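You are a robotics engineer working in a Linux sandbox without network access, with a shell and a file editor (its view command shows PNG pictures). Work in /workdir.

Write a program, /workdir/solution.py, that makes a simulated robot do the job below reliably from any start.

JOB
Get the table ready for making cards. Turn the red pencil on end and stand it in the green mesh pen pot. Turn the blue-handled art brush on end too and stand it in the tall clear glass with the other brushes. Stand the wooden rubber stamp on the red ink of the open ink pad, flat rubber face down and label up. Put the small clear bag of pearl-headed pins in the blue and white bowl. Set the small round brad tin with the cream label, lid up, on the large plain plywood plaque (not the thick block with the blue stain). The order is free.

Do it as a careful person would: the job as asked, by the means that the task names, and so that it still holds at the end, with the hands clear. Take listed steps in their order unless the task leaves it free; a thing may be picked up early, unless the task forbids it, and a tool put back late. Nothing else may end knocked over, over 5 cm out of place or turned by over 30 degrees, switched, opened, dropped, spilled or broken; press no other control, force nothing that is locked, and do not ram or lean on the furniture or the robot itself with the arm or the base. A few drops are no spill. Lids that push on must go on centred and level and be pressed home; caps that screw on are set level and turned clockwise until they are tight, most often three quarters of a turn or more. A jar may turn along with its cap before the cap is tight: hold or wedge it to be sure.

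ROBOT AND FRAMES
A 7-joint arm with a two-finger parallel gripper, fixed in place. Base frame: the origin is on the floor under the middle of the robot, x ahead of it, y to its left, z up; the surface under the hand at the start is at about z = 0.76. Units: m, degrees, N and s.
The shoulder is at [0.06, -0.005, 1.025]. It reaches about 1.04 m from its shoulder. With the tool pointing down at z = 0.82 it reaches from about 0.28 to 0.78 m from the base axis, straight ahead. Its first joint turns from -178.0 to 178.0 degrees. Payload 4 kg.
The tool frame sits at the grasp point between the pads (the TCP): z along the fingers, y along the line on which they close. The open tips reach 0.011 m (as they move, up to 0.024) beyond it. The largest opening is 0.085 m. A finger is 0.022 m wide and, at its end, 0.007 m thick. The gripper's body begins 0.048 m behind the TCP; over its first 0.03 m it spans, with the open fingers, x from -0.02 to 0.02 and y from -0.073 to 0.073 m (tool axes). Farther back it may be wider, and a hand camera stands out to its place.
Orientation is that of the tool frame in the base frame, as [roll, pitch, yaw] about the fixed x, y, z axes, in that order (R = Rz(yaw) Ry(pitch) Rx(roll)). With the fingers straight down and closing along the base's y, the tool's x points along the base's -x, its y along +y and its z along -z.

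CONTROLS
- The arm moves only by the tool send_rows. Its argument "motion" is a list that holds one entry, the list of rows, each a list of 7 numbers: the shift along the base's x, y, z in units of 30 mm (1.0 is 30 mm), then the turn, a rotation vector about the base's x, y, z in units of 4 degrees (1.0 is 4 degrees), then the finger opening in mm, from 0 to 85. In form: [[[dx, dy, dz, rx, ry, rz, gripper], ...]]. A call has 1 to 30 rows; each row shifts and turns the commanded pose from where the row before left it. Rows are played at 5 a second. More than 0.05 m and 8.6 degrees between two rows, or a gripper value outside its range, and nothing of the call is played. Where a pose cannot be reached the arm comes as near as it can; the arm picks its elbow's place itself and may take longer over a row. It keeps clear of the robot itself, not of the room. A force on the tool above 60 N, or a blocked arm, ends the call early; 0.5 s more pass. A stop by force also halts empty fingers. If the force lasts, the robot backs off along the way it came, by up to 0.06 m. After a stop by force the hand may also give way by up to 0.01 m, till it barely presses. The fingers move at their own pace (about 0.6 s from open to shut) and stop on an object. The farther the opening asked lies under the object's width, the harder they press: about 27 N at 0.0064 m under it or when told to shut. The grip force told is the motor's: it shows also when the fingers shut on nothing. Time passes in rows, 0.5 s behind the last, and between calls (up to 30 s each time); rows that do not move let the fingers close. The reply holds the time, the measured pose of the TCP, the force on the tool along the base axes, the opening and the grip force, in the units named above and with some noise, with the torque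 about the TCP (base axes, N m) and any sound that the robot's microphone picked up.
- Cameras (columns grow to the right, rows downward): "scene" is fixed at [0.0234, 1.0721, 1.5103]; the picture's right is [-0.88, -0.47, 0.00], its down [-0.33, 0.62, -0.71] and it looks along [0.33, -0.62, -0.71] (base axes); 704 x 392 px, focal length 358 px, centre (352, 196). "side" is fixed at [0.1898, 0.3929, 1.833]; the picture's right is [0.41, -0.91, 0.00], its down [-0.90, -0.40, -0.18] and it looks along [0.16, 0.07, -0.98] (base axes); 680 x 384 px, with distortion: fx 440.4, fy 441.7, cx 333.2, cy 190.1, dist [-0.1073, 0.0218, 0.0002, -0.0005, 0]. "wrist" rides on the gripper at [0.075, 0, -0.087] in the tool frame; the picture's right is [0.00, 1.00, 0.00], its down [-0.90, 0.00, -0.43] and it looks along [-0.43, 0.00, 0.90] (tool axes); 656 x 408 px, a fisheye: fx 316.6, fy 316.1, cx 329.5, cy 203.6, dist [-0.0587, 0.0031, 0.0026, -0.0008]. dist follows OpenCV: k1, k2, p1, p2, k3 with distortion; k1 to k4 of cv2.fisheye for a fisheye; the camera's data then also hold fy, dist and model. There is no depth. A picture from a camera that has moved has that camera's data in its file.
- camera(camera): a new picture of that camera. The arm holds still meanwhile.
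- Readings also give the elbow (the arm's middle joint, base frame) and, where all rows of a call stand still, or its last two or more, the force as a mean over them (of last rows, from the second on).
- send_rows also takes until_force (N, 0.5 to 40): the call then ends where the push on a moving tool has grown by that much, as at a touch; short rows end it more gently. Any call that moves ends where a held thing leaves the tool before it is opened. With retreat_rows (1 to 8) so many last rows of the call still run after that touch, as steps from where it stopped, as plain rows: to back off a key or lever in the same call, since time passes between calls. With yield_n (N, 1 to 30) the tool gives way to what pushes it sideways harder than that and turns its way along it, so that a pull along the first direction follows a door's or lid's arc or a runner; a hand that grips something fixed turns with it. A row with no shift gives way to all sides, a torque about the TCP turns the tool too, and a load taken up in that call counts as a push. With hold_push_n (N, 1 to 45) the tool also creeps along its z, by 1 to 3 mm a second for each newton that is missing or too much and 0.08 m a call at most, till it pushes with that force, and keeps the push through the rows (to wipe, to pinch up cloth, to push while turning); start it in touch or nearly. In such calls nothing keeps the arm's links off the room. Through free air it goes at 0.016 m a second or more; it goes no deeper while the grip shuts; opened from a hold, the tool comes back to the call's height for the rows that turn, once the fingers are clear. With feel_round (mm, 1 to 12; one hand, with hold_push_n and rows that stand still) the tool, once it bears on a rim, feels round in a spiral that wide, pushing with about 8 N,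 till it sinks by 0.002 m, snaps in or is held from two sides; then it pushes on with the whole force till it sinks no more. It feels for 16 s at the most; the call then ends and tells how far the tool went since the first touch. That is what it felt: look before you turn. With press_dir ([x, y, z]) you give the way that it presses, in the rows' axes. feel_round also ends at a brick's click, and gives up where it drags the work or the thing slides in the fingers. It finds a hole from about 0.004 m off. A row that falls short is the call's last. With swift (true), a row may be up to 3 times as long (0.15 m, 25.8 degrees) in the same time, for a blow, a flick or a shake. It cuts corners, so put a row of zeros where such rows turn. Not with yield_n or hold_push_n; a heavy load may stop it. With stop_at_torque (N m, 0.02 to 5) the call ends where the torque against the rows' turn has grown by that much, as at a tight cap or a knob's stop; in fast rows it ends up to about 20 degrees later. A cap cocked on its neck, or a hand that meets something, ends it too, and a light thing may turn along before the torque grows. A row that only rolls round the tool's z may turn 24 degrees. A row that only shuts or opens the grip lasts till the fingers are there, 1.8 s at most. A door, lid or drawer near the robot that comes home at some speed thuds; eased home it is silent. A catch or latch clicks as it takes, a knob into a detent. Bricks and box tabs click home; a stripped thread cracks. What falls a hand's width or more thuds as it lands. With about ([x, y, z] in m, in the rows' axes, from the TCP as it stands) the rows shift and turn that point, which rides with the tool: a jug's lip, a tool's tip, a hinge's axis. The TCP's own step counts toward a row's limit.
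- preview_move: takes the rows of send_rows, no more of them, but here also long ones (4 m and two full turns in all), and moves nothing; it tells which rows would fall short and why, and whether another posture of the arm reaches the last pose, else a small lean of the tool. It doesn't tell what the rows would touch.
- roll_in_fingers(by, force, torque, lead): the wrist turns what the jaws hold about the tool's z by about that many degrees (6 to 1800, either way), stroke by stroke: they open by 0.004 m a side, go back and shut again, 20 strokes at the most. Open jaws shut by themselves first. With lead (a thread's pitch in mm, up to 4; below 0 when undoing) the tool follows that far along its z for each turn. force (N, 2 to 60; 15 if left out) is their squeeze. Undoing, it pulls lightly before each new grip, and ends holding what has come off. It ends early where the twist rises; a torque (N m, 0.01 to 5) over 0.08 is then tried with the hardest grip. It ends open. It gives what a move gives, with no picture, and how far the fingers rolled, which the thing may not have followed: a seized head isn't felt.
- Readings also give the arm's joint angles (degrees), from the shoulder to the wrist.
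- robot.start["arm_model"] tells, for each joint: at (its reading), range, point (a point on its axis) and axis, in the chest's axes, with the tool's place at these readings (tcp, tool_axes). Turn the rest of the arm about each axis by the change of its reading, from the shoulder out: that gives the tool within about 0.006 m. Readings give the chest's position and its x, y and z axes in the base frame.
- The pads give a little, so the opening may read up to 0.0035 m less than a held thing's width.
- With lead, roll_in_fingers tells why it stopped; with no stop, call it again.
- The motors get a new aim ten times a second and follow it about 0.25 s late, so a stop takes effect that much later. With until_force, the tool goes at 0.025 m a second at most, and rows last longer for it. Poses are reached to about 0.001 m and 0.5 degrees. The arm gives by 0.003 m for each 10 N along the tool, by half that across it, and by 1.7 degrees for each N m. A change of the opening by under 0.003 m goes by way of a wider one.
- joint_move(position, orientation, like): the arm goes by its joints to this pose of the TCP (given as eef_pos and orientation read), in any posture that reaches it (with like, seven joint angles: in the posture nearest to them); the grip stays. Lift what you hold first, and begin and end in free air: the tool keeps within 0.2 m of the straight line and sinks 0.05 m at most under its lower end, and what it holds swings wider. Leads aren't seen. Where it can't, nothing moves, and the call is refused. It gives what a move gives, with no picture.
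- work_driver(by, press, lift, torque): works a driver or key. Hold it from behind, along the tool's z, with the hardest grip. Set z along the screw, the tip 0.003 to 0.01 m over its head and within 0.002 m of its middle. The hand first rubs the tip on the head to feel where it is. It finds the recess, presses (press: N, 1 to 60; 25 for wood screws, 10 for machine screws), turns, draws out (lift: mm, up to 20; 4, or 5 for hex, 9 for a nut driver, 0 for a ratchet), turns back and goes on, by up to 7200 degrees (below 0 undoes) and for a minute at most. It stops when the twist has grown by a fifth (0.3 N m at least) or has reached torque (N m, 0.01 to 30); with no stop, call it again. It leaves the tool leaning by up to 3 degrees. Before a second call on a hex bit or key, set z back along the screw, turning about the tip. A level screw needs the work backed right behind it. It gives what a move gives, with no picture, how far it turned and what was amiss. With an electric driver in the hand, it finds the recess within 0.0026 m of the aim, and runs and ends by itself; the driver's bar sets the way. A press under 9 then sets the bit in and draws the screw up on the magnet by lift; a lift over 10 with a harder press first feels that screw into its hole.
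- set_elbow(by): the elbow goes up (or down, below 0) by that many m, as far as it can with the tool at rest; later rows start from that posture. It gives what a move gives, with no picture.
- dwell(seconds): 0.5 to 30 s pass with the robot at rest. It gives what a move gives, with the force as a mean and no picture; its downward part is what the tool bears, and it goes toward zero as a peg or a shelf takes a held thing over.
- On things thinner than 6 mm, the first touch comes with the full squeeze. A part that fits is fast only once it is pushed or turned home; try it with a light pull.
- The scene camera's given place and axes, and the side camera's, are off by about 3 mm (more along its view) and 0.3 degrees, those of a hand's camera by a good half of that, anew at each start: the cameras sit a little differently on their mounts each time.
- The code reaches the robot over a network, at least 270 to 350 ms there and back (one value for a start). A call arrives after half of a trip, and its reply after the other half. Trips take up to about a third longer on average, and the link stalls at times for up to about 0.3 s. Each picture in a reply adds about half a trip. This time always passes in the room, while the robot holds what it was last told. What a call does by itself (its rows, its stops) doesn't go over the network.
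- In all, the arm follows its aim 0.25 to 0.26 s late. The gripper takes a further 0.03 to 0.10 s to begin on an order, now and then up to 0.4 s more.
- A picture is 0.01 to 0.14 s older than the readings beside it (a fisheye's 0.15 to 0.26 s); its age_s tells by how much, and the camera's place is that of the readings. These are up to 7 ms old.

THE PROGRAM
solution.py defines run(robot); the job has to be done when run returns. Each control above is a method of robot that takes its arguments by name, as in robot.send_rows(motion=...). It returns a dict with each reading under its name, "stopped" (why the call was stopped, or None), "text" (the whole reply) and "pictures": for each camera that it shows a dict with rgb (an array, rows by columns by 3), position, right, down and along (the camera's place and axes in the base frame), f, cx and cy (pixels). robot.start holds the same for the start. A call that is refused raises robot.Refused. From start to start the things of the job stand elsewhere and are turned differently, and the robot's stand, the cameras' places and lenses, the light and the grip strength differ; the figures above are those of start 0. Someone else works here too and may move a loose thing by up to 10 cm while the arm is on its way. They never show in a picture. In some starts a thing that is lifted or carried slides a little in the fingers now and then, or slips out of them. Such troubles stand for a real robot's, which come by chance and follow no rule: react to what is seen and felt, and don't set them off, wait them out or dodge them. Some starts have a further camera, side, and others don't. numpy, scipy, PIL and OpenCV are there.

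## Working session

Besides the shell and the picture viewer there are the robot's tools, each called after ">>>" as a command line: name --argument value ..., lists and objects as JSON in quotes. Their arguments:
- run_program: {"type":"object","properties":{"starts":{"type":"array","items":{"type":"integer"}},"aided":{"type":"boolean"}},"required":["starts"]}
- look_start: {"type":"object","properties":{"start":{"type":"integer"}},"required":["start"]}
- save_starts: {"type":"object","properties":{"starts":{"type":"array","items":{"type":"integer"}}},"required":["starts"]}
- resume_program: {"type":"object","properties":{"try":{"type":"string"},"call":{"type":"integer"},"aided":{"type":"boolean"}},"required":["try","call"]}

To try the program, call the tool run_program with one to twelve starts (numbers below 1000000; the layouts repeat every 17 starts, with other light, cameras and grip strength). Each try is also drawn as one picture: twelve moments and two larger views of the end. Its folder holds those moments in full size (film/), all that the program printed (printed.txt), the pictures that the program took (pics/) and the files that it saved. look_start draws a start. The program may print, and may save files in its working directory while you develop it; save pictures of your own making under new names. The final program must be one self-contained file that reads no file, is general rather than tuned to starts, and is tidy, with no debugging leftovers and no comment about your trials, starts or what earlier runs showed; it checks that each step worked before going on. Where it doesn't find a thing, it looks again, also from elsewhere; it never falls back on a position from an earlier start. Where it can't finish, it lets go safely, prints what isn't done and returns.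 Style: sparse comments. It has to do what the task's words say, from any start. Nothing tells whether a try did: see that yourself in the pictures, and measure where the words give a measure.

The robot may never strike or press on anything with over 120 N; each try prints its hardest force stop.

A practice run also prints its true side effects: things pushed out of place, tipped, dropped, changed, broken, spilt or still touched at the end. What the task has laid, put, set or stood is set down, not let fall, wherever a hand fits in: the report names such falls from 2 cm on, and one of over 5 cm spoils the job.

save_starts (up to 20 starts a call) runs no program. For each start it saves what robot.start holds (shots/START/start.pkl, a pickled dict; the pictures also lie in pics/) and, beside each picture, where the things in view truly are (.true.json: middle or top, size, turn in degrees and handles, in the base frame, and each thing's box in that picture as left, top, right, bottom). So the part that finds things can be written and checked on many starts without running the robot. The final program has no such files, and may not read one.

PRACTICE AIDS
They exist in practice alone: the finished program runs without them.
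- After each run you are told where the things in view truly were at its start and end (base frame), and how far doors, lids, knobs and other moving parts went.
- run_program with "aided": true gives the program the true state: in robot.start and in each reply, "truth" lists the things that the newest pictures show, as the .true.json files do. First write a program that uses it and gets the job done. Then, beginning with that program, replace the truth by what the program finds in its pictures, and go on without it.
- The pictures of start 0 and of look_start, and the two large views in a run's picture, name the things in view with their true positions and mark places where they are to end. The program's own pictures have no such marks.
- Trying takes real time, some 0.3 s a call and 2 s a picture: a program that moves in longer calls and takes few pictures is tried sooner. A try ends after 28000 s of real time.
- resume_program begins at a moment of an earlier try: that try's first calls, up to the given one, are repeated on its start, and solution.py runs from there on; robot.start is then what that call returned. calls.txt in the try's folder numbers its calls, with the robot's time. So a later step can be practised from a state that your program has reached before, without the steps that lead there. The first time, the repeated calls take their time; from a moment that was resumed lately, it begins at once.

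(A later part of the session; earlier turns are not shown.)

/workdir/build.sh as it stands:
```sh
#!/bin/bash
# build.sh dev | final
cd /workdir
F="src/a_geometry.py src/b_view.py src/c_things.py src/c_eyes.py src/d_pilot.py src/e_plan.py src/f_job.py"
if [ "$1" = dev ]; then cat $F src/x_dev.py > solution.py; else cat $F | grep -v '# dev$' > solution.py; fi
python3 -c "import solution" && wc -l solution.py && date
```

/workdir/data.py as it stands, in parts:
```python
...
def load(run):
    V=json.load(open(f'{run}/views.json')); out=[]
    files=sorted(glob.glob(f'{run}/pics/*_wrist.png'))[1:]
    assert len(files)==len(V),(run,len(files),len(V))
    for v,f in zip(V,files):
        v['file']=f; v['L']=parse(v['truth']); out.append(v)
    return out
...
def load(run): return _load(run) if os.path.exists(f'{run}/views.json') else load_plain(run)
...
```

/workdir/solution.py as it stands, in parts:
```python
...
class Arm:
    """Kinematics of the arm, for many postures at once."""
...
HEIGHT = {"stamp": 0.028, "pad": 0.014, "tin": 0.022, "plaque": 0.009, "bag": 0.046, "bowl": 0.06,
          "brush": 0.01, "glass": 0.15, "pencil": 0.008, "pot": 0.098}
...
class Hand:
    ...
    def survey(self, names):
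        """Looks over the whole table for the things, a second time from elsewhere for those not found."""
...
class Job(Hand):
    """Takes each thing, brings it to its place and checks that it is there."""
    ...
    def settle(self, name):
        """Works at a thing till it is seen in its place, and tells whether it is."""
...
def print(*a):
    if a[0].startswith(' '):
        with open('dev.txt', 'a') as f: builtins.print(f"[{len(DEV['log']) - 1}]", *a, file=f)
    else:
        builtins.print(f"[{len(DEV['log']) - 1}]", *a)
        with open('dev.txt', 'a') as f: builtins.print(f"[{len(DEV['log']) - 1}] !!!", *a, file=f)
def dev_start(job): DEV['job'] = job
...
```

```bash
cd /workdir && cat src/c_eyes.py
```

```text
# ---------------------------------------------------------------- what the things look like

def frame(x, y, z, step=0.008):
    corners = np.array([[x, y, z], [-x, y, z], [-x, -y, z], [x, -y, z], [x, y, z]])
    return np.vstack([line(a, b, step)[:-1] for a, b in zip(corners[:-1], corners[1:])])


def strip(start, end, ys=(0,), step=0.008):
    return np.vstack([line([start, y, 0.004], [end, y, 0.004], step) for y in ys])


def rings(radii, z, count=32):
    return np.vstack([ring(radius, z, count) for radius in radii])


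def beads(form, *which):
    return np.vstack([tumbled(PEARLS[i], form) + ring(0.003, 0, 5) for i in which])


def bag_cues(form):
    reds, gold, greys, blues = (beads(form, *which) for which in ((1, 2), (0,), (3, 4, 5), (6, 7, 8)))
    return [("spot", rings((0.012, 0.024), 0.008, 7), 0.12, 0.2), ("red", reds, 0.1, 0.3), ("wood", gold, 0.3, 0.65),
            ("spot", greys, 0.25, 0.5), ("spot", blues, 0.25, 0.45), ("red", greys, 0.2, 0.08),
            ("wood", greys, 0.3, 0.1), ("spot", ring(0.05, 0.004), 0.35, 0.18)]


def bag_edges(form):
    return [("spot", beads(form, *range(9)), ring(0.046, 0.004)), ("red", beads(form, 1, 2), beads(form, 0)),
            ("wood", beads(form, 0), beads(form, 1, 3))]


PEARLS = np.array([[0.1, -9.2, 5.3], [-13, -8.1, 5.2], [-25.1, 14.8, 12.9], [11.6, -12.3, 5.3], [23.1, -16.9, 4.9],
                   [27.6, -4.1, 5.4], [-23, 24.8, 29.6], [-7.2, 25.1, 31.4], [-16.1, 24.2, 14.2]]) / 1000

# The turns to try, and the cues (map, points, poor mean, good mean). The first cue holds at any turn
# and only narrows the search.
TURNS = {"stamp": range(0, 180, 10), "stamp on its side": range(0, 360, 10), "stamp on its back": range(0, 180, 10),
         "stamp on its end": range(0, 360, 10), "pad": range(0, 360, 8), "plaque": range(0, 180, 8),
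         "brush": range(0, 360, 2), "pencil": range(0, 360, 3), **dict.fromkeys(BAG_LIES, range(0, 360, 8))}
CROSSING = np.vstack([ring(0.002, 0.004, 4), ring(0.014, 0.004, 20)])
FLANK = sheet(0.056, 0.016, 0.032) - [0, 0.002, 0]
RUBBER = line([-0.027, 0.012, 0.03], [0.027, 0.012, 0.03], 0.003)
BUTT = sheet(0.026, 0.016, 0.062) - [0, 0.002, 0]
RUBBER_END = line([-0.012, 0.012, 0.06], [0.012, 0.012, 0.06], 0.002)
CUES = {
    "stamp": [("wood", ring(0.011, 0.028, 8), 0.3, 0.5),
              ("spot", sheet(0.036, 0.008, 0.028, 0.004), 0.2, 0.45),
              ("wood", frame(0.028, 0.013, 0.028), 0.5, 0.75),
              ("wood", frame(0.044, 0.029, 0.028), 0.55, 0.3),
              ("spot", frame(0.0235, 0.0105, 0.028, 0.004), 0.5, 0.3)],
    "stamp on its side": [("wood", ring(0.007, 0.032, 8), 0.3, 0.5),
                          ("wood", FLANK, 0.6, 0.85),
                          ("red", RUBBER, 0.15, 0.45),
                          ("wood", frame(0.044, 0.027, 0.032), 0.55, 0.3),
                          ("line", FLANK, 0.15, 0.06)],
    "stamp on its end": [("wood", ring(0.006, 0.062, 8), 0.3, 0.5),
                         ("wood", BUTT, 0.6, 0.85),
                         ("red", RUBBER_END, 0.15, 0.45),
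                         ("wood", frame(0.028, 0.026, 0.062), 0.55, 0.3),
                         ("line", BUTT, 0.15, 0.06)],
    "stamp on its back": [("red", ring(0.01, 0.028, 8), 0.3, 0.5),
                          ("red", sheet(0.05, 0.02, 0.028, 0.01), 0.5, 0.8),
                          ("red", frame(0.036, 0.021, 0.028), 0.3, 0.1),
                          ("wood", frame(0.0305, 0.0155, 0.0235), 0.05, 0.22)],
    "pad": [("red", ring(0.026, 0.014, 12), 0.1, 0.2),
            ("red", frame(0.045, 0.026, 0.014, 0.02), 0.45, 0.7),
            ("light", sheet(0.08, 0.04, 0.005, 0.04) + [0, 0.072, 0], 0.7, 0.56),
            ("red", frame(0.06, 0.041, 0.014), 0.4, 0.15),
            ("dark", frame(0.052, 0.033, 0.014), 0.25, 0.5)],
    "plaque": [("wood", rings((0.038, 0.052), 0.009, 8), 0.15, 0.25),
               ("wood", frame(0.055, 0.035, 0.009, 0.02), 0.45, 0.7),
               ("wood", frame(0.067, 0.047, 0.009), 0.3, 0.1),
               ("line", frame(0.052, 0.033, 0.009), 0.16, 0.08)],
    "tin": [("label", ring(0.019, 0.022, 8), 0.15, 0.3),
            ("label", rings((0.012, 0.02, 0.026), 0.022, 12), 0.25, 0.55),
            ("wood", ring(0.02, 0.022, 16), 0.4, 0.1),
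            ("line", ring(0.02, 0.022), 0.07, 0.03),
            ("print", rings((0.003, 0.008, 0.013), 0.022, 12), 0.04, 0.11),
            ("red", rings((0.003, 0.01), 0.022, 8), 0.25, 0.1),
            ("spot", ring(0.0315, 0.022), 0.04, 0.14)],
    **{form: bag_cues(form) for form in BAG_LIES},
    "bowl": [("rim", ring(0.064, 0.06, 16), 0.1, 0.2),
             ("rim", ring(0.064, 0.06, 64), 0.14, 0.28),
             ("rim", rings((0.04, 0.05, 0.057), 0.06), 0.1, 0.04),
             ("dark", ring(0.055, 0.06), 0.6, 0.3)],
    "pot": [("green", ring(0.039, 0.098, 12), 0.2, 0.3),
            ("green", ring(0.039, 0.098, 48), 0.22, 0.42),
            ("green", ring(0.047, 0.098), 0.55, 0.35),
            ("green", rings((0.015, 0.03), 0.006, 12), 0.3, 0.6)],
    "glass": [("line", ring(0.0313, 0.15, 16), 0.15, 0.3),
              ("line", ring(0.0313, 0.15, 64), 0.25, 0.48),
              ("line", rings((0.026, 0.037), 0.15), 0.36, 0.22),
              ("green", ring(0.0313, 0.15), 0.25, 0.1),
              ("red", np.vstack([rings((0.008, 0.016, 0.022), z, 16) for z in (0.08, 0.11, 0.14)]), -0.06, 0.06)],
    "brush": [("blue", CROSSING, 0.06, 0.12),
              ("blue", strip(-0.03, 0.048, (-0.002, 0.002), 0.015), 0.3, 0.55),
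              ("blue", strip(-0.104, -0.035, (-0.0015, 0, 0.0015), 0.015), 0.05, 0.25),
              ("blue", strip(-0.1, 0.05, (-0.011, 0.011)), 0.3, 0.12),
              ("blue", strip(0.06, 0.11), 0.4, 0.15),
              ("wood", strip(0.088, 0.102, step=0.003), 0.05, 0.35)],
    "pencil": [("red", CROSSING, 0.06, 0.12),
               ("red", strip(-0.058, 0.068, (-0.002, 0.002), 0.02), 0.3, 0.5),
               ("red", strip(0.005, 0.068, (-0.003, 0, 0.003), 0.015), 0.08, 0.25),
               ("red", strip(-0.058, -0.005, (-0.003, 0, 0.003), 0.015), 0.08, 0.25),
               ("red", strip(-0.06, 0.07, (-0.01, 0.01)), 0.3, 0.12),
               ("red", strip(0.082, 0.1, step=0.003), 0.2, 0.06),
               ("red", strip(-0.073, -0.067, step=0.002), 0.4, 0.15),
               ("red", strip(-0.084, -0.079, step=0.002), 0.03, 0.2),
               ("red", strip(-0.11, -0.094, step=0.003), 0.3, 0.1)]}

# Edges (map, points on the thing, points just off it) give the exact place.
EDGES = {
    "stamp": [("wood", frame(0.03, 0.015, 0.028, 0.003), frame(0.0325, 0.0175, 0.028, 0.003)),
              ("spot", frame(0.0185, 0.0045, 0.028, 0.001), frame(0.0225, 0.008, 0.028, 0.001))],
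    "stamp on its side": [("wood", frame(0.03, 0.0108, 0.032, 0.003) - [0, 0.0022, 0],
                           frame(0.0325, 0.0133, 0.032, 0.003) - [0, 0.0022, 0]),
                          ("red", RUBBER, RUBBER - [0, 0.005, 0])],
    "stamp on its end": [("wood", frame(0.0148, 0.0105, 0.062, 0.002) - [0, 0.0022, 0],
                          frame(0.0173, 0.013, 0.062, 0.002) - [0, 0.0022, 0]),
                         ("red", RUBBER_END, RUBBER_END - [0, 0.005, 0])],
    "stamp on its back": [("red", frame(0.0278, 0.0128, 0.028, 0.003), frame(0.0305, 0.0155, 0.028, 0.003)),
                          ("wood", frame(0.0305, 0.0155, 0.0235, 0.003), frame(0.034, 0.019, 0.0235, 0.003))],
    "pad": [("red", frame(0.05, 0.031, 0.014, 0.004), frame(0.0535, 0.0345, 0.014, 0.004)),
            ("dark", frame(0.0515, 0.0325, 0.014, 0.004), frame(0.0555, 0.0365, 0.014, 0.004))],
    "plaque": [("wood", frame(0.0588, 0.0388, 0.009, 0.004), frame(0.0615, 0.0415, 0.009, 0.004))],
    "tin": [(kind, ring(0.0267, 0.022, 64), ring(0.0295, 0.022, 64)) for kind in ("light", "cream")],
    **{form: bag_edges(form) for form in BAG_LIES},
    "bowl": [("blue line", ring(0.064, 0.06, 96), ring(0.061, 0.06, 96))],
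    "pot": [("green", ring(0.039, 0.096, 64), ring(0.0425, 0.096, 64)),
            ("line", ring(0.039, 0.096, 64), rings((0.035, 0.043), 0.096))],
    "glass": [("line", ring(0.0313, 0.15, 96), rings((0.0283, 0.0343), 0.15, 48))],
    "brush": [("blue", strip(-0.105, 0.05, (-0.002, 0, 0.002), 0.004),
               strip(-0.105, 0.05, (-0.006, -0.004, 0.004, 0.006))),
              ("blue", strip(0.047, 0.052, step=0.001), strip(0.054, 0.059, step=0.001)),
              ("wood", strip(0.085, 0.09, step=0.001), strip(0.078, 0.083, step=0.001))],
    "pencil": [("red", strip(-0.06, 0.07, (-0.003, 0, 0.003), 0.004),
                strip(-0.06, 0.07, (-0.007, -0.005, 0.005, 0.007))),
               ("red", strip(-0.061, -0.056, step=0.001), strip(-0.069, -0.064, step=0.001)),
               ("red", strip(0.066, 0.071, step=0.001), strip(0.074, 0.079, step=0.001))]}
SHARP = {"stamp": 0.7, "stamp on its side": 1.1, "stamp on its end": 1.25, "stamp on its back": 0.8, "pad": 0.6,
         "plaque": 0.3, "tin": 0.35, "bowl": 0.22, "pot": 0.55, "glass": 0.3, "brush": 1.2, "pencil": 1.6,
         **dict.fromkeys(BAG_LIES, 1.7)}

# A rod's paint: its colour, the maps for its thin end and for its body, and where it begins and ends.
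PAINT = {"brush": ("blue", "rim", "deep blue", -0.108, 0.053), "pencil": ("red", "red", "red", -0.062, 0.072)}
SEAT = {"pad": (0.05, 0.033), "plaque": (0.058, 0.038), "bowl": (0.035, 0.035)}
FOUND = 0.3


def frames_of(spots):
    """The frames of things that lie level at the spots [x, y, z, yaw]."""
    return spots[:, :3], spin(spots[:, 3])


def grid(low, high, step):
    x, y = np.meshgrid(np.arange(low[0], high[0], step), np.arange(low[1], high[1], step))
    return np.column_stack([x.ravel(), y.ravel(), np.full(x.size, TABLE), np.zeros(x.size)])


def disc(radius, step):
    points = grid((-radius, -radius), (radius + 0.001, radius + 0.001), step)[:, :3] - TABLE * UP
    return points[np.linalg.norm(points, axis=1) <= radius]


def cue_value(views, cue, frames, unseen=0.5):
    kind, points, poor, good = cue
    mean, share = read(views, kind, points, frames)
    trust = ramp(share, 0.05, 0.3)
    return trust * (0.02 + 0.98 * ramp(mean, poor, good)) + (1 - trust) * unseen


def sharpness(views, edges, frames):
    total = 0.0
    for kind, on, off in edges:
        (inside, share), (outside, other) = read(views, kind, on, frames), read(views, kind, off, frames)
        total = total + (inside - outside) * ramp(np.minimum(share, other), 0.05, 0.15)
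    return total


def fitted(views, form, start, expected=False):
    """The thing near `start`, where its edges lie best on the pictures; less is asked where it is expected."""
    spot, turn = start, np.degrees(1 / np.linalg.norm(SHAPE[form][:, :2], axis=1).max())
    moves = np.array(list(product((0, -1, 1), (0, -1, 1), (0,), (0, -turn, turn) if form in TURNS else (0,))))
    for step in (0.003, 0.0015, 0.0007, 0.0003):
        for _ in range(3):
            spots = spot + step * moves
            sharp = sharpness(views, EDGES[form], frames_of(spots))
            spot = spots[np.argmax(sharp)]
            if np.argmax(sharp) == 0:
                break
    frames = frames_of(spot[None])
    values = np.sort([cue_value(views, cue, frames)[0] for cue in CUES[form][1:]])
    if expected and np.linalg.norm((spot - start)[:2]) < 0.006 and form.split()[0] in PLACE:
        values = values[1:]
    score = np.prod(values) * ramp(sharp.max() / SHARP[form], 0.5, 1)
    seen = read(views, *EDGES[form][0][:2], frames)[1][0]
    return Thing(form, spot[:3], spot[3], score, seen, sharp.max())


def merit(match):
    return np.sqrt(match.score * match.seen) * match.sharp / SHARP[match.form]


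def search(views, form, spots, hint=None):
    """The best match for a thing that lies about one of the spots, or None; less is asked of it at the hint."""
    first, *others = CUES[form]
    turns = np.array(TURNS.get(form, [0]))
    spots = np.repeat(spots[cue_value(views, first, frames_of(spots), unseen=0.0) > 0.1], len(turns), axis=0)
    spots[:, 3], values = np.resize(turns, len(spots)), np.ones(len(spots))
    for cue in others:
        if len(spots):
            values = values * cue_value(views, cue, frames_of(spots))
            spots, values = spots[values > 0.025], values[values > 0.025]
    matches = []
    if hint is not None:
        match = fitted(views, form, hint.spot(), expected=True)
        matches.append(replace(match, score=min(1, (3 if match.apart(hint) < 0.01 else 1) * match.score)))
    if len(spots):
        values = np.sqrt(values) * sharpness(views, EDGES[form], frames_of(spots))
    while len(spots) and len(matches) < 5:
        start = spots[np.argmax(values)]
        matches.append(fitted(views, form, start))
        apart = (np.linalg.norm(spots[:, :2] - start[:2], axis=1) > 0.012) | (np.abs(wrap(spots[:, 3] - start[3])) > 30)
        spots, values = spots[apart], values[apart]
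    return max((match for match in matches if match.score > FOUND), key=merit, default=None)


def brushes_in(views, glass):
    """Points along the brushes that stand in the glass, from its foot, found by their heads of bristles."""
    spots = grid(glass.at - 0.06, glass.at + 0.06, 0.0015)
    head = line([0, 0, 0.214], [0, 0, 0.226], 0.003)
    reads = [read([view], "wood", head, frames_of(spots)) for view in views]
    values = np.min([np.where(share > 0.5, mean, 0.6) for mean, share in reads], axis=0)
    values = values * (np.sum([share > 0.5 for _, share in reads], axis=0) > 1)
    places, brushes = spots[:, :3] - glass.at, []
    while values.max() > 0.35:
        top = places[np.argmax(values)]
        group = (np.linalg.norm(places - top, axis=1) < 0.008) & (values > 0)
        top = np.average(places[group], axis=0, weights=values[group])
        crossing = top * min(0.85, 0.027 / np.linalg.norm(top)) + 0.15 * UP
        slope = (top + 0.22 * UP - crossing) / 0.07
        brushes.append(line(crossing - 0.137 * slope, crossing + 0.09 * slope))
        values[group] = 0
    print('     heads', [b[-5].round(3).tolist() for b in brushes])  # dev
    return np.vstack(brushes + [np.zeros((0, 3))])


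def standing_rod(views, name, holder):
    """How clearly two of the views show the rod standing in the holder, and points along it from the holder's foot."""
    inner, mouth = (0.02, 0.028) if holder.name == "glass" else (0.034, 0.036)
    feet, crossings = np.swapaxes(list(product(disc(inner, 0.006), disc(mouth, 0.003))), 0, 1)
    feet = feet + FLOOR[holder.name] * UP
    along = unit(crossings + HEIGHT[holder.name] * UP - feet)
    across = unit(np.cross(along, [1, 0, 0]))
    frames = holder.at + feet, np.stack([along, across, np.cross(along, across)], -1)
    start, end = (0.09, 0.16) if name == "brush" else (0.06, 0.145)
    core = line([start, 0, 0], [end, 0, 0], 0.008)
    flanks = np.vstack([core[::2] + offset for offset in np.roll(ring(0.01, 0, 6), 1, axis=1)])
    values = np.sort([sharpness([view], [(PAINT[name][0], core, flanks)], frames) for view in views], axis=0)[-2:][0]
    best = np.argmax(values)
    return values[best], line(feet[best], feet[best] + LENGTH[name] * along[best])


def regripped(view, hold):
    """The hold on a rod as the picture shows it, if it has clearly slid along itself or swung between the pads."""
    _, thin, thick, start, end = PAINT[hold.name]
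    paint = np.array([[start, 0, 0.005 if hold.name == "brush" else 0.008], [end, 0, 0.008]])
    thin, thick = (cv2.dilate(view.maps[kind], np.ones((1, 11))) for kind in (thin, thick))
    pixels = view.project(to_base(view.pose, hold.place(line(*paint))))
    full = np.percentile(cv2.remap(thick, pixels[None], None, cv2.INTER_LINEAR), 75)
    spread = view.of_hand(thin=thin, thick=ramp(thick, 0.55 * full, 0.8 * full + 0.01))
    steps = np.outer(np.arange(0.001, 0.012, 0.001), [1, 0, 0])
    edges = [("thin", paint[0] + steps, paint[0] - steps), ("thick", paint[1] - steps, paint[1] + steps),
             ("thick", line(*paint), np.vstack([paint[0] - 3 * steps, paint[1] + steps]))]
    if hold.name == "pencil":
        eraser = line([-0.085, 0, 0.008], [-0.078, 0, 0.008], 0.001)
        edges.append(("thin", eraser, np.vstack([eraser + [0.011, 0, 0], eraser - [0.012, 0, 0]])))
    body, along = hold.place(SHAPE[hold.name]), hold.matrix[:, 0]
    pivot = body[np.argmin(np.linalg.norm(body - 0.015 * UP, axis=1))]
    slides, swings = np.array(list(product(np.linspace(-0.04, 0.04, 81), np.linspace(-30, 30, 121)))).T
    turns = Rotation.from_euler("y", swings, degrees=True).as_matrix()
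    places = pivot + np.einsum("nij,nj->ni", turns, hold.at - pivot + slides[:, None] * along)
    frames = to_base(view.pose, places), axes(view.pose) @ turns @ hold.matrix
    values = sharpness([spread], edges, frames) - 8 * np.abs(slides) - 0.01 * np.abs(swings)
    best = np.argmax(values)
    print('    ', hold.name, 'slide', slides[best].round(4), swings[best], values[best].round(2), values[len(values) // 2].round(2))  # dev
    clear = values[best] > 1.5 and (abs(slides[best]) > 0.006 or abs(swings[best]) > 4.5)
    return replace(hold, at=places[best], matrix=turns[best] @ hold.matrix) if clear else hold


def finger_outline(grown):
    """Points of the tool frame along those edges of the open fingers that the camera sees against the table."""
    inner, side, tip = 0.0422 - grown, 0.0096 + grown, 0.0099 + grown
    edges = np.vstack([line([-side, inner, -0.02], [-side, inner, 0.004], 0.003),
                       line([-0.007, inner, tip], [0.008, inner, tip], 0.002),
                       line([side, 0.044, tip], [side, 0.049, tip], 0.0007)])
    return np.vstack([edges, edges * [1, -1, 1]])


def camera_error(views):
    """How far the camera sits off its stated place (tool frame), from where it sees the open fingers."""
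    view = views[0].of_hand(light=np.mean([view.maps["light"] for view in views], axis=0))
    error, moves = np.zeros(3), np.array(list(product(range(-5, 6), repeat=3)))
    for step, band in ((0.0016, 0.0016), (0.0005, 0.0005), (0.00015, 0.0005)):
        errors = error + step * moves
        frames = to_base(view.pose, -errors), np.tile(axes(view.pose), (len(errors), 1, 1))
        contrast = sharpness([view], [("light", finger_outline(band), finger_outline(-band))], frames)
        error = errors[np.argmax(contrast)]
    print('     camera', (1000 * error).round(1), contrast.max().round(2))  # dev
    return error * (contrast.max() > 0.15)


class Eyes:
    """Takes pictures with the hand camera and keeps track of where the things are."""

    def __init__(self, robot, pilot):
        self.robot, self.pilot = robot, pilot
        self.things = {}
        self.dropped = set()
        self.error = np.zeros(3)
        self.unfit = None

    def look(self):
        reply = self.robot.camera(camera="wrist")
        dev_log(self, reply)  # dev
        return View(reply["pictures"]["wrist"], self.pilot.pose, self.pilot.width, self.error)

    def calibrate(self, views):
        self.error = camera_error(views)
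        for view in views:
            view.position += axes(view.pose) @ self.error

    def seated(self, name, spots):
        """Raises the spots on the pad, on the plaque and in the bowl to the height at which a thing rests there."""
        for seat, half in SEAT.items():
            if name in PLACE and seat in self.things:
                on = (np.abs(self.things[seat].local(spots[:, :3])[:, :2]) < half).all(1)
                spots[on, 2] = TABLE + FLOOR[seat]
        return spots

    def uncovered(self, name, views):
        """The views without what is hidden by a thing that has been set on this one."""
        for load, seat in PLACE.items():
            if seat == name and load in self.things and name in self.things and self.things[load].at[2] > TABLE + 0.004:
                views = [view.behind(self.things[load].points()) for view in views]
        return views

    def keep(self, found):
        known = self.things.get(found.name)
        if known:
            period = 180 if found.form in ("stamp", "stamp on its back", "plaque") else 360
            found.yaw = known.yaw + (found.form in TURNS) * wrap(found.yaw - known.yaw, period)
            found.contents = known.contents
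        elif found.name == "glass":
            found.contents = CROWN
        self.things[found.name] = found

    def best_match(self, name, views, spots, known=None, anew=True):
        """The best match for a thing; one that has had a fall is also looked for in the other ways that it may lie."""
        views, spots = self.uncovered(name, views), self.seated(name, spots)
        forms = [known.form if known else name]
        if anew and name in self.dropped:
            forms = [form for form in SHAPE if form.startswith(name)]
        matches = [search(views, form, spots, known if known and known.form == form else None) for form in forms]
        return max(filter(None, matches), key=merit, default=None)

    def find(self, name, views, far):
        """Looks for a thing all over the table up to x = far, and tells whether it was found."""
        spots = grid((0.1, -0.5), (far, 1.0), 0.003)
        found = self.best_match(name, views, spots[np.linalg.norm(spots[:, :2] - SHOULDER[:2], axis=1) < 0.98])
        print('     find', name, found and (found.form, found.spot().round(3).tolist(), round(float(found.score), 2), round(float(found.seen), 2), round(float(found.sharp), 2)))  # dev
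        if found:
            self.keep(found)
        return found is not None

    def locate(self, name, views, anew=False):
        """The thing as the views show it near its last known place; at a new place it has to be in full sight."""
        known, reach = self.things[name], 0.22 if anew and name in self.dropped else 0.13
        found = self.best_match(name, views, grid(known.at - reach, known.at + reach, 0.003), known, anew)
        if found and (np.linalg.norm((found.at - known.at)[:2]) < 0.012 or found.score > 0.5 and found.seen > 0.7):
            return found
        return None

    def refresh(self, name, views, anew=False):
        """Notes where the thing is now; returns how far that is from its last known place, or None if unseen."""
        known, found = self.things[name], self.locate(name, views, anew)
        print('     refresh', found.form if found else name, found and (found.spot().round(3).tolist(), round(float(found.score), 2), round(float(found.seen), 2), round(float(found.sharp), 2), round(1000 * float(np.linalg.norm(found.at - known.at)), 1)))  # dev
        if found is None:
            return None
        self.keep(found)
        return found.apart(known) if found.form == known.form else np.inf

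    def tall(self, but):
        return Obstacles(thing for name, thing in self.things.items() if name != but and HEIGHT[name] > 0.05)

    def hidden(self, name, view):
        thing = self.things[name]
        return (read([view], *EDGES[thing.form][0][:2], frames_of(thing.spot()[None]))[1][0] < 0.35
                or self.tall(name).gaps(line(thing.at + 0.03 * UP, view.position)).min() < 0)

    def watch(self, view, *but):
        """Notes the other things nearby that the view shows at a new place, and tells whether there were any."""
        moved = False
        for name, known in list(self.things.items()):
            if name not in but and np.linalg.norm(known.at - view.position) < 0.5:
                found = self.locate(name, [view])
                way = found.at - known.at if found else np.zeros(3)
                if np.linalg.norm(way) > 0.03 and np.linalg.norm(np.cross(way, unit(known.at - view.position))) > 0.012:
                    print('     watch', name, known.at.round(3), found.at.round(3))  # dev
                    self.keep(found)
                    moved = True
        return moved

    def chart(self, views):
        """Notes where there is no bare table to lay a thing on, leaving aside the known things."""
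        spots = grid((0.0, -0.6), (1.1, 1.1), 0.01)
        plain, share = read(views, "plain", sheet(0.008, 0.008, 0, 0.008), frames_of(spots))
        known = cKDTree(np.vstack([thing.points()[:, :2] for thing in self.things.values()] + [SHOULDER[:2]]))
        self.unfit = cKDTree(spots[(plain * share < 0.55) & (known.query(spots[:, :2])[0] > 0.025), :2])

    def bare(self, thing):
        return self.unfit.query(thing.points()[:, :2])[0].min() > 0.015

    def shows_inside(self, name, views):
        """Whether the views show a rod standing in its holder, or the bag lying in the bowl."""
        target = self.things[PLACE[name]]
        if name in LENGTH:
            clearness, body = standing_rod(views, name, target)
            print('     standing', name, round(float(clearness), 2), body[[0, -1]].round(3).tolist())  # dev
            if clearness > 0.15:
                self.things.pop(name, None)
                target.contents = np.vstack([target.contents, body])
            return clearness > 0.15
        filled = read(views, "spot", rings((0.006, 0.016, 0.026), 0.032), frames_of(target.spot()[None]))[0][0]
        print('     filled', round(float(filled), 2))  # dev
        return filled > 0.12

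    def rests_on(self, name):
        """Whether the stamp is wholly on the ink, or the tin well on the plaque."""
        offsets = np.abs(self.things[PLACE[name]].local(self.things[name].place(SHAPE[name]))[:, :2]).max(0)
        print('     offsets', name, offsets.round(4))  # dev
        limits = (0.05, 0.031) if name == "stamp" else (0.064, 0.048)
        return self.things[name].form == name and (offsets < limits).all()
```

```bash
cd /workdir && ./build.sh dev && python3 - <<'EOF'
import pickle
st=pickle.load(open('/workdir/shots/1/start.pkl','rb'))
base={k:(st[k]) for k in ('arm_model','chest position','chest axes','orientation')}
open('/workdir/solution.py','a').write(f'''
BASE={base!r}
def run(robot):
    job=Job(robot); dev_start(job); job.pilot.arm=Arm(BASE)
    job.eyes.dropped.add('stamp')
    job.survey(list(HEIGHT))
    print('found', job.things['stamp'].form)
    print('settled', job.settle('stamp'))
''')
EOF
```

```text
1881 solution.py
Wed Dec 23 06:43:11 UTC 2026
```

>>> resume_program --try "025_start331" --call 39

```text
start 331: the program ran to its end; ended at 336 s after 108 calls; force stops 0; side effects: none; picture: runs/033_start331/film.png
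truly, at the start (base frame, m): pencil middle [0.296, 0.193, 0.764], turned -117.0 degrees; pen pot middle [0.493, 0.244, 0.809], turned 91.0 degrees; art brush middle [0.394, 0.212, 0.765], turned -97.0 degrees; tall glass middle [0.619, 0.107, 0.835], turned 105.0 degrees; rubber stamp middle [0.479, 0.105, 0.774], turned 94.0 degrees; ink pad top [0.649, 0.222, 0.774], turned -94.0 degrees; bag of pearl pins middle [0.599, 0.368, 0.783], turned 159.0 degrees; cereal bowl middle [0.26, 0.756, 0.79], turned 147.0 degrees; round brad tin middle [0.606, 0.472, 0.769], turned -138.0 degrees; plywood plaque middle [0.275, 0.505, 0.764], turned -170.0 degrees; art brush middle [0.608, 0.09, 0.884], turned -161.0 degrees; art brush middle [0.6, 0.116, 0.886], turned 154.0 degrees; art brush middle [0.608, 0.125, 0.886], turned 123.0 degrees; cream mount board middle [0.5, 0.0, 0.761], turned -81.0 degrees; grey mount board middle [0.595, 0.0, 0.761], turned -97.0 degrees; leather offcut middle [0.701, 0.029, 0.761], turned -70.0 degrees
truly, at the end (base frame, m): pencil middle [0.296, 0.193, 0.764], turned -117.0 degrees; pen pot middle [0.493, 0.244, 0.809], turned 91.0 degrees; art brush middle [0.394, 0.212, 0.765], turned -97.0 degrees; tall glass middle [0.619, 0.107, 0.835], turned 105.0 degrees; rubber stamp middle [0.645, 0.222, 0.788], turned 92.0 degrees; ink pad top [0.649, 0.222, 0.774], turned -94.0 degrees; bag of pearl pins middle [0.599, 0.368, 0.783], turned 159.0 degrees; cereal bowl middle [0.26, 0.756, 0.79], turned 147.0 degrees; round brad tin middle [0.606, 0.472, 0.769], turned -138.0 degrees; plywood plaque middle [0.275, 0.505, 0.764], turned -170.0 degrees; art brush middle [0.608, 0.125, 0.886], turned 123.0 degrees; art brush middle [0.6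, 0.116, 0.886], turned 154.0 degrees; art brush middle [0.608, 0.09, 0.884], turned -161.0 degrees; ink pad middle [0.685, 0.219, 0.768], turned -94.0 degrees; brad middle [0.6, 0.449, 0.768], turned 75.0 degrees; brad middle [0.614, 0.449, 0.768], turned -69.0 degrees
[5] found stamp on its end
[23] settled True
```

View /workdir/runs/033_start331/film.png

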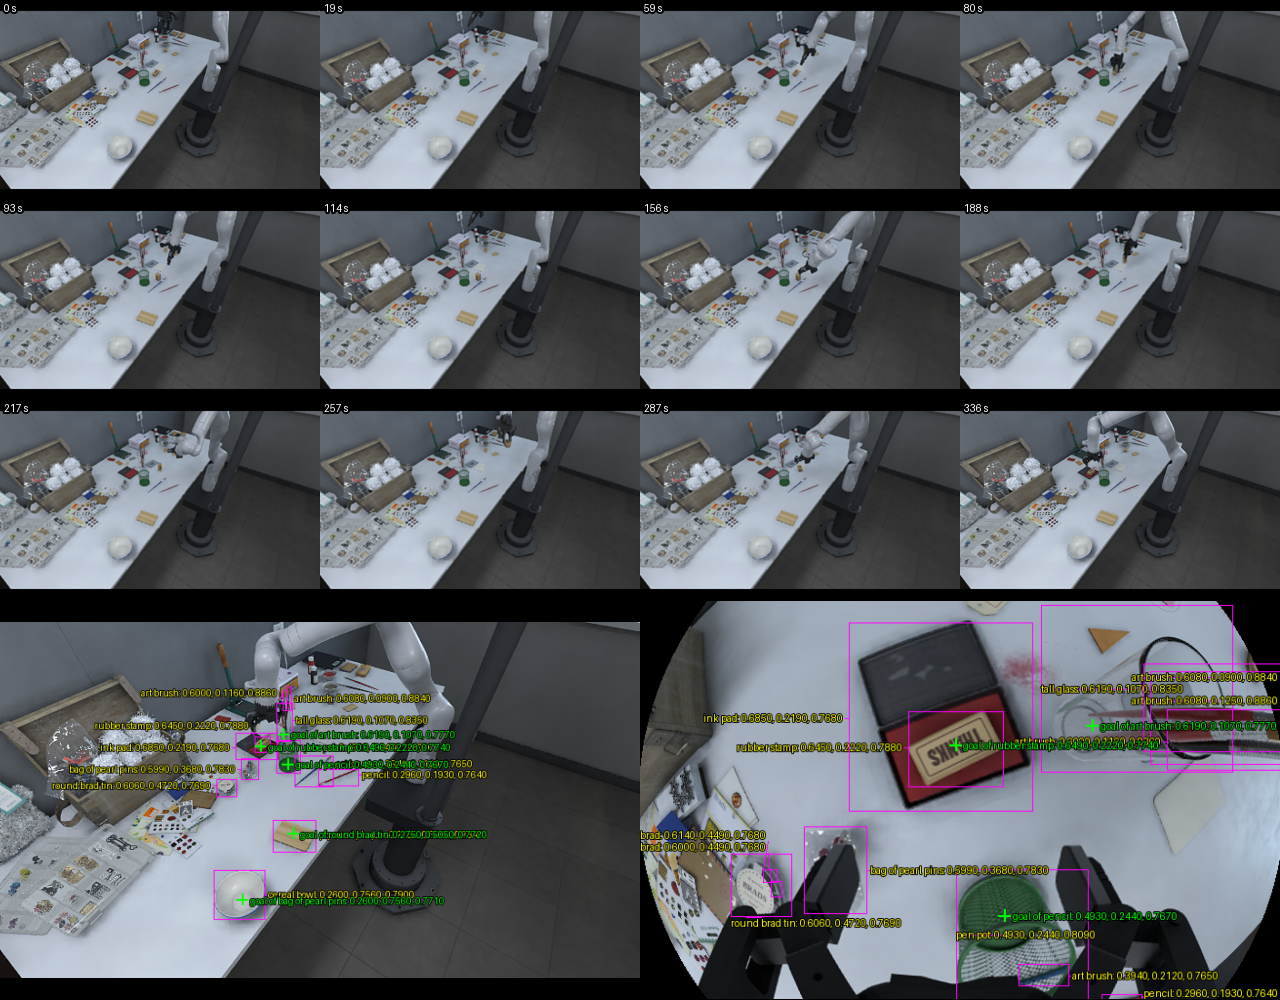

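```bash
cd /workdir && cut -c1-150 runs/033_start331/dev.txt | grep -v "find\|feel" | head -60; ls runs/033_start331/pics | tail -3
```

```text
[1]      tight 5.0
[2]      tight 4.0
[5]      camera [ 1.   2.8 -1.7] 0.47
[5] !!! found stamp on its end
[7]      refresh stamp on its end ([0.424, 0.154, 0.76, 166.072], 1.0, 1.0, 1.81, 0.6)
[7]    shift stamp 1.67 [ 0.06 -0.12  0.   60.  ] 0.49
[7]      tight 10.0
[8]      refresh stamp on its end ([0.424, 0.154, 0.76, 166.795], 1.0, 1.0, 1.99, 0.8)
[9]      refresh stamp on its end ([0.424, 0.153, 0.76, 165.39], 1.0, 1.0, 2.0, 0.7)
[10]      refresh stamp on its end ([0.424, 0.153, 0.76, 166.198], 1.0, 1.0, 1.95, 0.0)
[10]      width stamp 0.0282 [-0.1  0.4  0. ] tilt 22.3
[10]      landed stamp 0.0045000000000000595
[11]      refresh stamp on its end ([0.485, 0.036, 0.76, 225.149], 1.0, 1.0, 1.99, 1.4)
[11]    grip stamp [  0.472   0.048   0.802 -44.851  58.      0.   ] 0.0 204.4
[11]      swing 1
[12]      refresh stamp on its end ([0.485, 0.036, 0.76, -134.042], 1.0, 1.0, 1.74, 0.5)
[13]      refresh stamp on its end ([0.485, 0.036, 0.76, -134.042], 1.0, 1.0, 1.76, 0.3)
[14]      refresh stamp on its end ([0.485, 0.036, 0.76, -134.851], 1.0, 1.0, 1.76, 0.0)
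[14]      width stamp 0.0317 [0.4 0.2 0.7] tilt 58.2
[14]      swing 1
[14]      refused 3 [  57.   12.   -4.  137. -119.  -70.   31.] [-15.   7.   2. 102. -15. 100. -27.]
[14]      refused 2 [  57.   12.   -4.  137. -119.  -70.   31.] [ 21.  10.  -1. 120. -67.  15.   2.]
[14]      refused 1 [ 39.  11.  -2. 129. -92. -28.  16.] [ 21.  10.  -1. 120. -67.  15.   2.]
[14]      landed stamp 0.0032782058007247983
[16]      refresh stamp ([0.485, 0.034, 0.76, -44.695], 1.0, 1.0, 1.68, 1.2)
[16]    grip stamp [  0.482   0.037   0.793 -44.695  22.      0.   ] 3.06 282.8
[17]      refresh stamp ([0.484, 0.035, 0.76, 135.42], 1.0, 1.0, 1.77, 0.8)
[18]      refresh stamp ([0.484, 0.035, 0.76, -45.073], 1.0, 1.0, 1.73, 0.4)
[19]      refresh stamp ([0.483, 0.035, 0.76, -45.073], 1.0, 1.0, 1.73, 0.4)
[19]      width stamp 0.0321 [0.3 0.2 0.1] tilt 22.0
[19]    way [  0.648   0.23    0.806 -87.873  22.      0.2  ] 2.67 [  40.   66.   29.   31.   -6.   95. -113.]
[20]      refresh pad ([0.647, 0.222, 0.76, 265.276], 1.0, 0.48, 1.38, 3.0)
[21]      refresh pad ([0.646, 0.222, 0.76, 265.513], 1.0, 0.36, 1.37, 0.9)
[21]      landed stamp 0.006502370893923692
[22]      refresh pad ([0.646, 0.221, 0.76, 265.513], 1.0, 0.42, 1.13, 1.5)
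[23]      refresh pad ([0.647, 0.223, 0.76, 265.607], 1.0, 1.0, 1.42, 2.3)
[23]      refresh stamp ([0.644, 0.222, 0.774, 91.971], 1.0, 1.0, 1.72, 2.3)
[23]      offsets stamp [0.0334 0.0229]
[23] !!! settled True
169_wrist.png
175_wrist.json
175_wrist.png
```

```bash
cd /workdir && rm -rf src_bak10 && cp -r src src_bak10 && ./build.sh final && grep -n "# dev\|DBG\|sys\.\|dev_" solution.py; awk 'length>120' solution.py; python3 -m pyflakes solution.py 2>/dev/null; cp solution.py final_v2.py; cat src/b_view.py src/c_things.py
```

```text
1829 solution.py
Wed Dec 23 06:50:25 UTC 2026


# ---------------------------------------------------------------- pictures

def ramp(value, start, end):
    return np.clip((value - start) / (end - start), 0, 1).astype(np.float32)


def blur(image, sigma):
    return cv2.GaussianBlur(image.astype(np.float32), (0, 0), sigma)


def closed(image, size):
    return cv2.morphologyEx(image, cv2.MORPH_CLOSE, cv2.getStructuringElement(cv2.MORPH_ELLIPSE, (size, size)))


class View:
    """A picture of the hand camera: its geometry, and maps from 0 to 1 of what each pixel looks like."""

    def __init__(self, picture, pose, width, error):
        self.pose = pose
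        self.position = picture["position"] + axes(pose) @ error
        self.matrix = np.array([picture["right"], picture["down"], picture["along"]], np.float32)
        self.focal = np.array([picture["f"], picture["fy"]], np.float32)
        self.centre = np.array([picture["cx"], picture["cy"]], np.float32)
        self.bend = np.array([*picture["dist"][::-1], 1], np.float32)
        rgb = blur(np.asarray(picture["rgb"]), 0.6) + 4
        hand = hand_balls(round(min(width, OPEN), 3))
        hand = hand[(hand[:, 2] > -0.1) & (hand[:, 0] < 0.03)]
        self.lens = np.hypot(*(np.indices(rgb.shape[:2]).T - self.centre[::-1]).T) < 0.99 * self.focal[0]
        self.free, centres = self.lens.astype(np.float32), to_base(pose, hand[:, :3])
        for pixel, radius in zip(self.project(centres).astype(int), self.pixels_across(hand[:, 3] + 0.0025, centres)):
            cv2.circle(self.free, pixel.tolist(), int(radius), 0, -1)
        burnt = ramp(rgb, 238, 252)
        rgb = self.restored(rgb, burnt)
        self.maps = self.classify(rgb / self.white(rgb), burnt)

    def project(self, points):
        local = (points - self.position).astype(np.float32) @ self.matrix.T
        across = np.hypot(local[..., 0], local[..., 1]) + 1e-9
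        angle = np.minimum(np.arctan2(across, local[..., 2]), 1.4)
        bent = angle * np.polyval(self.bend, angle ** 2)
        return local[..., :2] * (bent / across)[..., None] * self.focal + self.centre

    def pixels_across(self, size, places):
        return (self.focal[0] * size / np.linalg.norm(places - self.position, axis=-1)).astype(int) + 1

    def behind(self, points):
        """The same view, without the pixels that a thing with these points hides."""
        view, outline = copy(self), cv2.convexHull(self.project(points).astype(np.int32))
        view.free = cv2.fillConvexPoly(self.free.copy(), outline, 0)
        cv2.polylines(view.free, [outline], True, 0, int(self.pixels_across(0.013, points.mean(0))))
        return view

    def of_hand(self, **maps):
        """The same view with other maps, and with the hand not left out."""
        view = copy(self)
        view.free, view.maps = self.lens.astype(np.float32), maps
        return view

    def restored(self, rgb, burnt):
        """The picture with its overexposed channels raised, by the tint that the table has where it is shaded."""
        pixels = rgb[::3, ::3][self.free[::3, ::3] > 0]
        pixels = pixels[pixels.mean(1) > 0.7 * np.percentile(pixels.mean(1), 85)]
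        tints = pixels / pixels.mean(1, keepdims=True)
        shaded = (pixels.max(1) < 250) & (np.abs(tints - np.median(tints, axis=0)).max(1) < 0.11)
        if shaded.sum() < 100:
            return rgb
        tint = np.median(tints[shaded], axis=0)
        return rgb + burnt ** 2 * ((rgb / tint).max(2, keepdims=True) * tint - rgb)

    def white(self, rgb):
        """The colour that the bare table has, or would have, at each pixel."""
        small, free = rgb[2::4, 2::4], self.free[2::4, 2::4] > 0
        light = small.mean(2)
        tint = small / light[..., None]
        table = free & (light > 0.7 * np.percentile(light[free], 85))
        usual = np.median(small[table], axis=0)
        white = usual
        for slack in (0.09, 0.05):
            near = table & (np.abs(tint - white / white.mean(-1, keepdims=True)).max(2) < slack)
            white = (blur(small * near[..., None], 14) + 0.02 * usual) / (blur(near, 14)[..., None] + 0.02)
        return cv2.resize(white.astype(np.float32), rgb.shape[1::-1])

    @staticmethod
    def classify(colour, burnt):
        """The maps, from the colours relative to the table's; `burnt` marks the channels that are overexposed."""
        r, g, b = np.moveaxis(np.log(colour), 2, 0)
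        light = colour.mean(2)
        warm, cool = r - g, b - g
        wood = (ramp(-cool, 0.1, 0.22) * np.maximum(ramp(warm, 0.02, 0.09), burnt[..., 0])
                * ramp(warm + cool, 0.12, 0) * ramp(light, 0.22, 0.36))
        line = 1 - light / closed(light, 9)
        spot = 1 - light / closed(light, 25)
        tinge = b - r
        blue = ramp(np.minimum(tinge, 3 * cool), 0.15, 0.55)
        blue_line = ramp(tinge + closed(-tinge, 9), 0.02, 0.15)
        cream = np.maximum(ramp(-tinge, 0.03, 0.12) * ramp(light, 0.5, 0.7), burnt[..., :2].min(2))
        glare = ramp(light, 1.05, 1.2)
        grey = ramp(np.abs(warm) + np.abs(cool), 0.16, 0.08)
        return {"light": ramp(light, 0, 1.2),
                "red": ramp(warm + np.minimum(cool, 0), 0.08, 0.45),
                "green": ramp(g - np.maximum(r, b), 0.08, 0.35),
                "blue": blue,
                "deep blue": ramp(tinge, 0, 1.3),
                "blue line": blue_line,
                "rim": np.maximum(blue, blue_line * ramp(tinge, -0.03, 0.03)),
                "wood": wood,
                "cream": cream,
                "label": np.maximum(cream, glare),
                "print": np.maximum(ramp(line * (1 + closed(burnt.min(2), 9)), 0.03, 0.4), 0.15 * glare),
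                "dark": ramp(light, 0.62, 0.35),
                "line": ramp(line, 0.03, 0.4),
                "spot": ramp(spot, 0.1, 0.5),
                "plain": grey * ramp(light, 0.5, 0.65) * ramp(line, 0.12, 0.05)}

    def worth(self, places):
        """How finely the picture shows each place; 0 for places well outside it."""
        way = places - self.position
        distance = np.linalg.norm(way, axis=1)
        margin = 0.08 * self.focal / distance[:, None]
        inside = (np.abs(self.project(places) - self.centre) < self.centre + margin).all(1)
        return inside * np.abs(way[:, 2]) / distance ** 4


def read(views, kind, points, frames):
    """The mean of a map over a thing's points, and the share of them in sight, for each frame (origin, axes)."""
    means, shares = [], []
    for origins, matrices in zip(*(np.array_split(part, 1 + len(part) // 8000) for part in frames)):
        world = origins[:, None] + points @ np.swapaxes(matrices, 1, 2)
        total, weight, seen = np.zeros(len(world)), np.full(len(world), 1e-9), np.zeros(world.shape[:2], bool)
        for view in views:
            worth = view.worth(world.mean(1))
            near = worth > 0
            if near.any():
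                pixels = view.project(world[near])
                free = cv2.remap(view.free, pixels, None, cv2.INTER_LINEAR) > 0.99
                total[near] += worth[near] * (free * cv2.remap(view.maps[kind], pixels, None, cv2.INTER_LINEAR)).sum(1)
                weight[near] += worth[near] * free.sum(1)
                seen[near] |= free
        means.append(total / weight)
        shares.append(seen.mean(1))
    return np.concatenate(means), np.concatenate(shares)


# ---------------------------------------------------------------- the things

HEIGHT = {"stamp": 0.028, "pad": 0.014, "tin": 0.022, "plaque": 0.009, "bag": 0.046, "bowl": 0.06,
          "brush": 0.01, "glass": 0.15, "pencil": 0.008, "pot": 0.098}
LENGTH = {"brush": 0.225, "pencil": 0.172}
FLOOR = {"pad": 0.014, "plaque": 0.009, "bowl": 0.022, "glass": 0.013, "pot": 0.004}
PLACE = {"stamp": "pad", "tin": "plaque", "bag": "bowl", "brush": "glass", "pencil": "pot"}


def block(length, width, height):
    return np.vstack([sheet(length, width, z) for z in line(0.002, height, 0.01)])


def cup(bottom, top, height):
    return np.vstack([ring(bottom + (top - bottom) * z / height, z) for z in line(0, height, 0.007)])


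def rod(name):
    return line([-LENGTH[name] / 2, 0, HEIGHT[name] / 2], [LENGTH[name] / 2, 0, HEIGHT[name] / 2])


def tumbled(points, form):
    turn, height = BAG_LIES[form]
    return Rotation.from_euler("x", turn, degrees=True).apply(points - 0.023 * UP) + height * UP


BAG = np.vstack([block(0.062, 0.06, 0.012), block(0.062, 0.012, 0.046) + [0, 0.024, 0]])
# The ways that the bag can lie: its turn about its x, and the height of its middle.
BAG_LIES = {"bag": (0, 0.023), "bag on its back": (-87, 0.029), "bag on its face": (145, 0.002)}
# Surface points in each thing's own frame: the origin is under its middle, x runs along its length
# (toward the bristles of the brush and the point of the pencil).
SHAPE = {"stamp": block(0.062, 0.032, 0.028), "plaque": block(0.12, 0.08, 0.009),
         "pad": np.vstack([block(0.11, 0.072, 0.016), sheet(0.11, 0.072, 0.008) + [0, 0.072, 0]]),
         "tin": np.vstack([cup(0.034, 0.036, 0.022), cup(0.01, 0.024, 0.022)]),
         **{form: tumbled(BAG, form) for form in BAG_LIES},
         "bowl": np.vstack([ring(r, 0.008 + 0.052 * (r / 0.064) ** 2.6) for r in line(0.008, 0.064, 0.002)]),
         "glass": cup(0.026, 0.032, 0.15), "pot": cup(0.038, 0.04, 0.098),
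         "brush": rod("brush"), "pencil": rod("pencil"),
         "stamp on its side": block(0.062, 0.028, 0.032), "stamp on its back": block(0.062, 0.032, 0.028),
         "stamp on its end": block(0.032, 0.028, 0.062)}
# A fallen stamp has its rubber up or toward y; this is what a quarter turn toward y makes of it.
ROLLED = {"stamp on its side": "stamp", "stamp on its end": "stamp", "stamp on its back": "stamp on its side"}
# The room that the brushes in the glass may take up, till they have been looked at.
CROWN = cup(0.03, 0.042, 0.09) + 0.15 * UP


def middle_of(form):
    return SHAPE[form][:, 2].max() / 2 * UP


@dataclass
class Thing:
    """A thing on the table; its form is its name, with how it lies if it has fallen over."""
    form: str
    at: np.ndarray
    yaw: float = 0.0
    score: float = 1.0
    seen: float = 1.0
    sharp: float = 1.0
    contents: np.ndarray = field(default_factory=lambda: np.zeros((0, 3)))

    @property
    def name(self):
        return self.form.split()[0]

    def spot(self):
        return np.r_[self.at, self.yaw]

    def place(self, local):
        return self.at + local @ spin(self.yaw).T

    def local(self, points):
        return (points - self.at) @ spin(self.yaw)

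    def points(self):
        return np.vstack([self.place(SHAPE[self.form]), self.at + self.contents])

    def apart(self, other):
        return np.linalg.norm((self.place(SHAPE[self.form]) - other.place(SHAPE[self.form]))[:, :2], axis=1).max()


@dataclass
class Hold:
    """Where a held thing's frame sits in the tool frame."""
    form: str
    at: np.ndarray
    matrix: np.ndarray
    width: float

    @property
    def name(self):
        return self.form.split()[0]

    @classmethod
    def taking(cls, thing, pose, width):
        return cls(thing.form, to_tool(pose, thing.at), axes(pose).T @ spin(thing.yaw), width)

    def rolled(self):
        """The same hold, in the frame that the thing has after a quarter turn toward standing."""
        form, turns = ROLLED[self.form], [90, 90 * (self.form == "stamp on its end")]
        matrix = self.matrix @ Rotation.from_euler("XZ", turns, degrees=True).as_matrix()
        return Hold(form, self.place(middle_of(self.form)) - matrix @ middle_of(form), matrix, self.width)

    def place(self, local):
        return self.at + local @ self.matrix.T

    def balls(self):
        points = SHAPE[self.form]
        points = points[::max(1, len(points) // 60)]
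        return np.column_stack([self.place(points), np.full(len(points), 0.005)])

    def points(self, pose):
        return to_base(pose, self.place(SHAPE[self.form]))

    def frame(self, pose):
        return to_base(pose, self.at[None])[0], axes(pose) @ self.matrix

    def pose_for(self, local, place, matrix):
        """The pose that turns the thing to `matrix` and brings its point `local` to `place`."""
        turn = matrix @ self.matrix.T
        return pose_of(place - turn @ self.place(local), turn)
```

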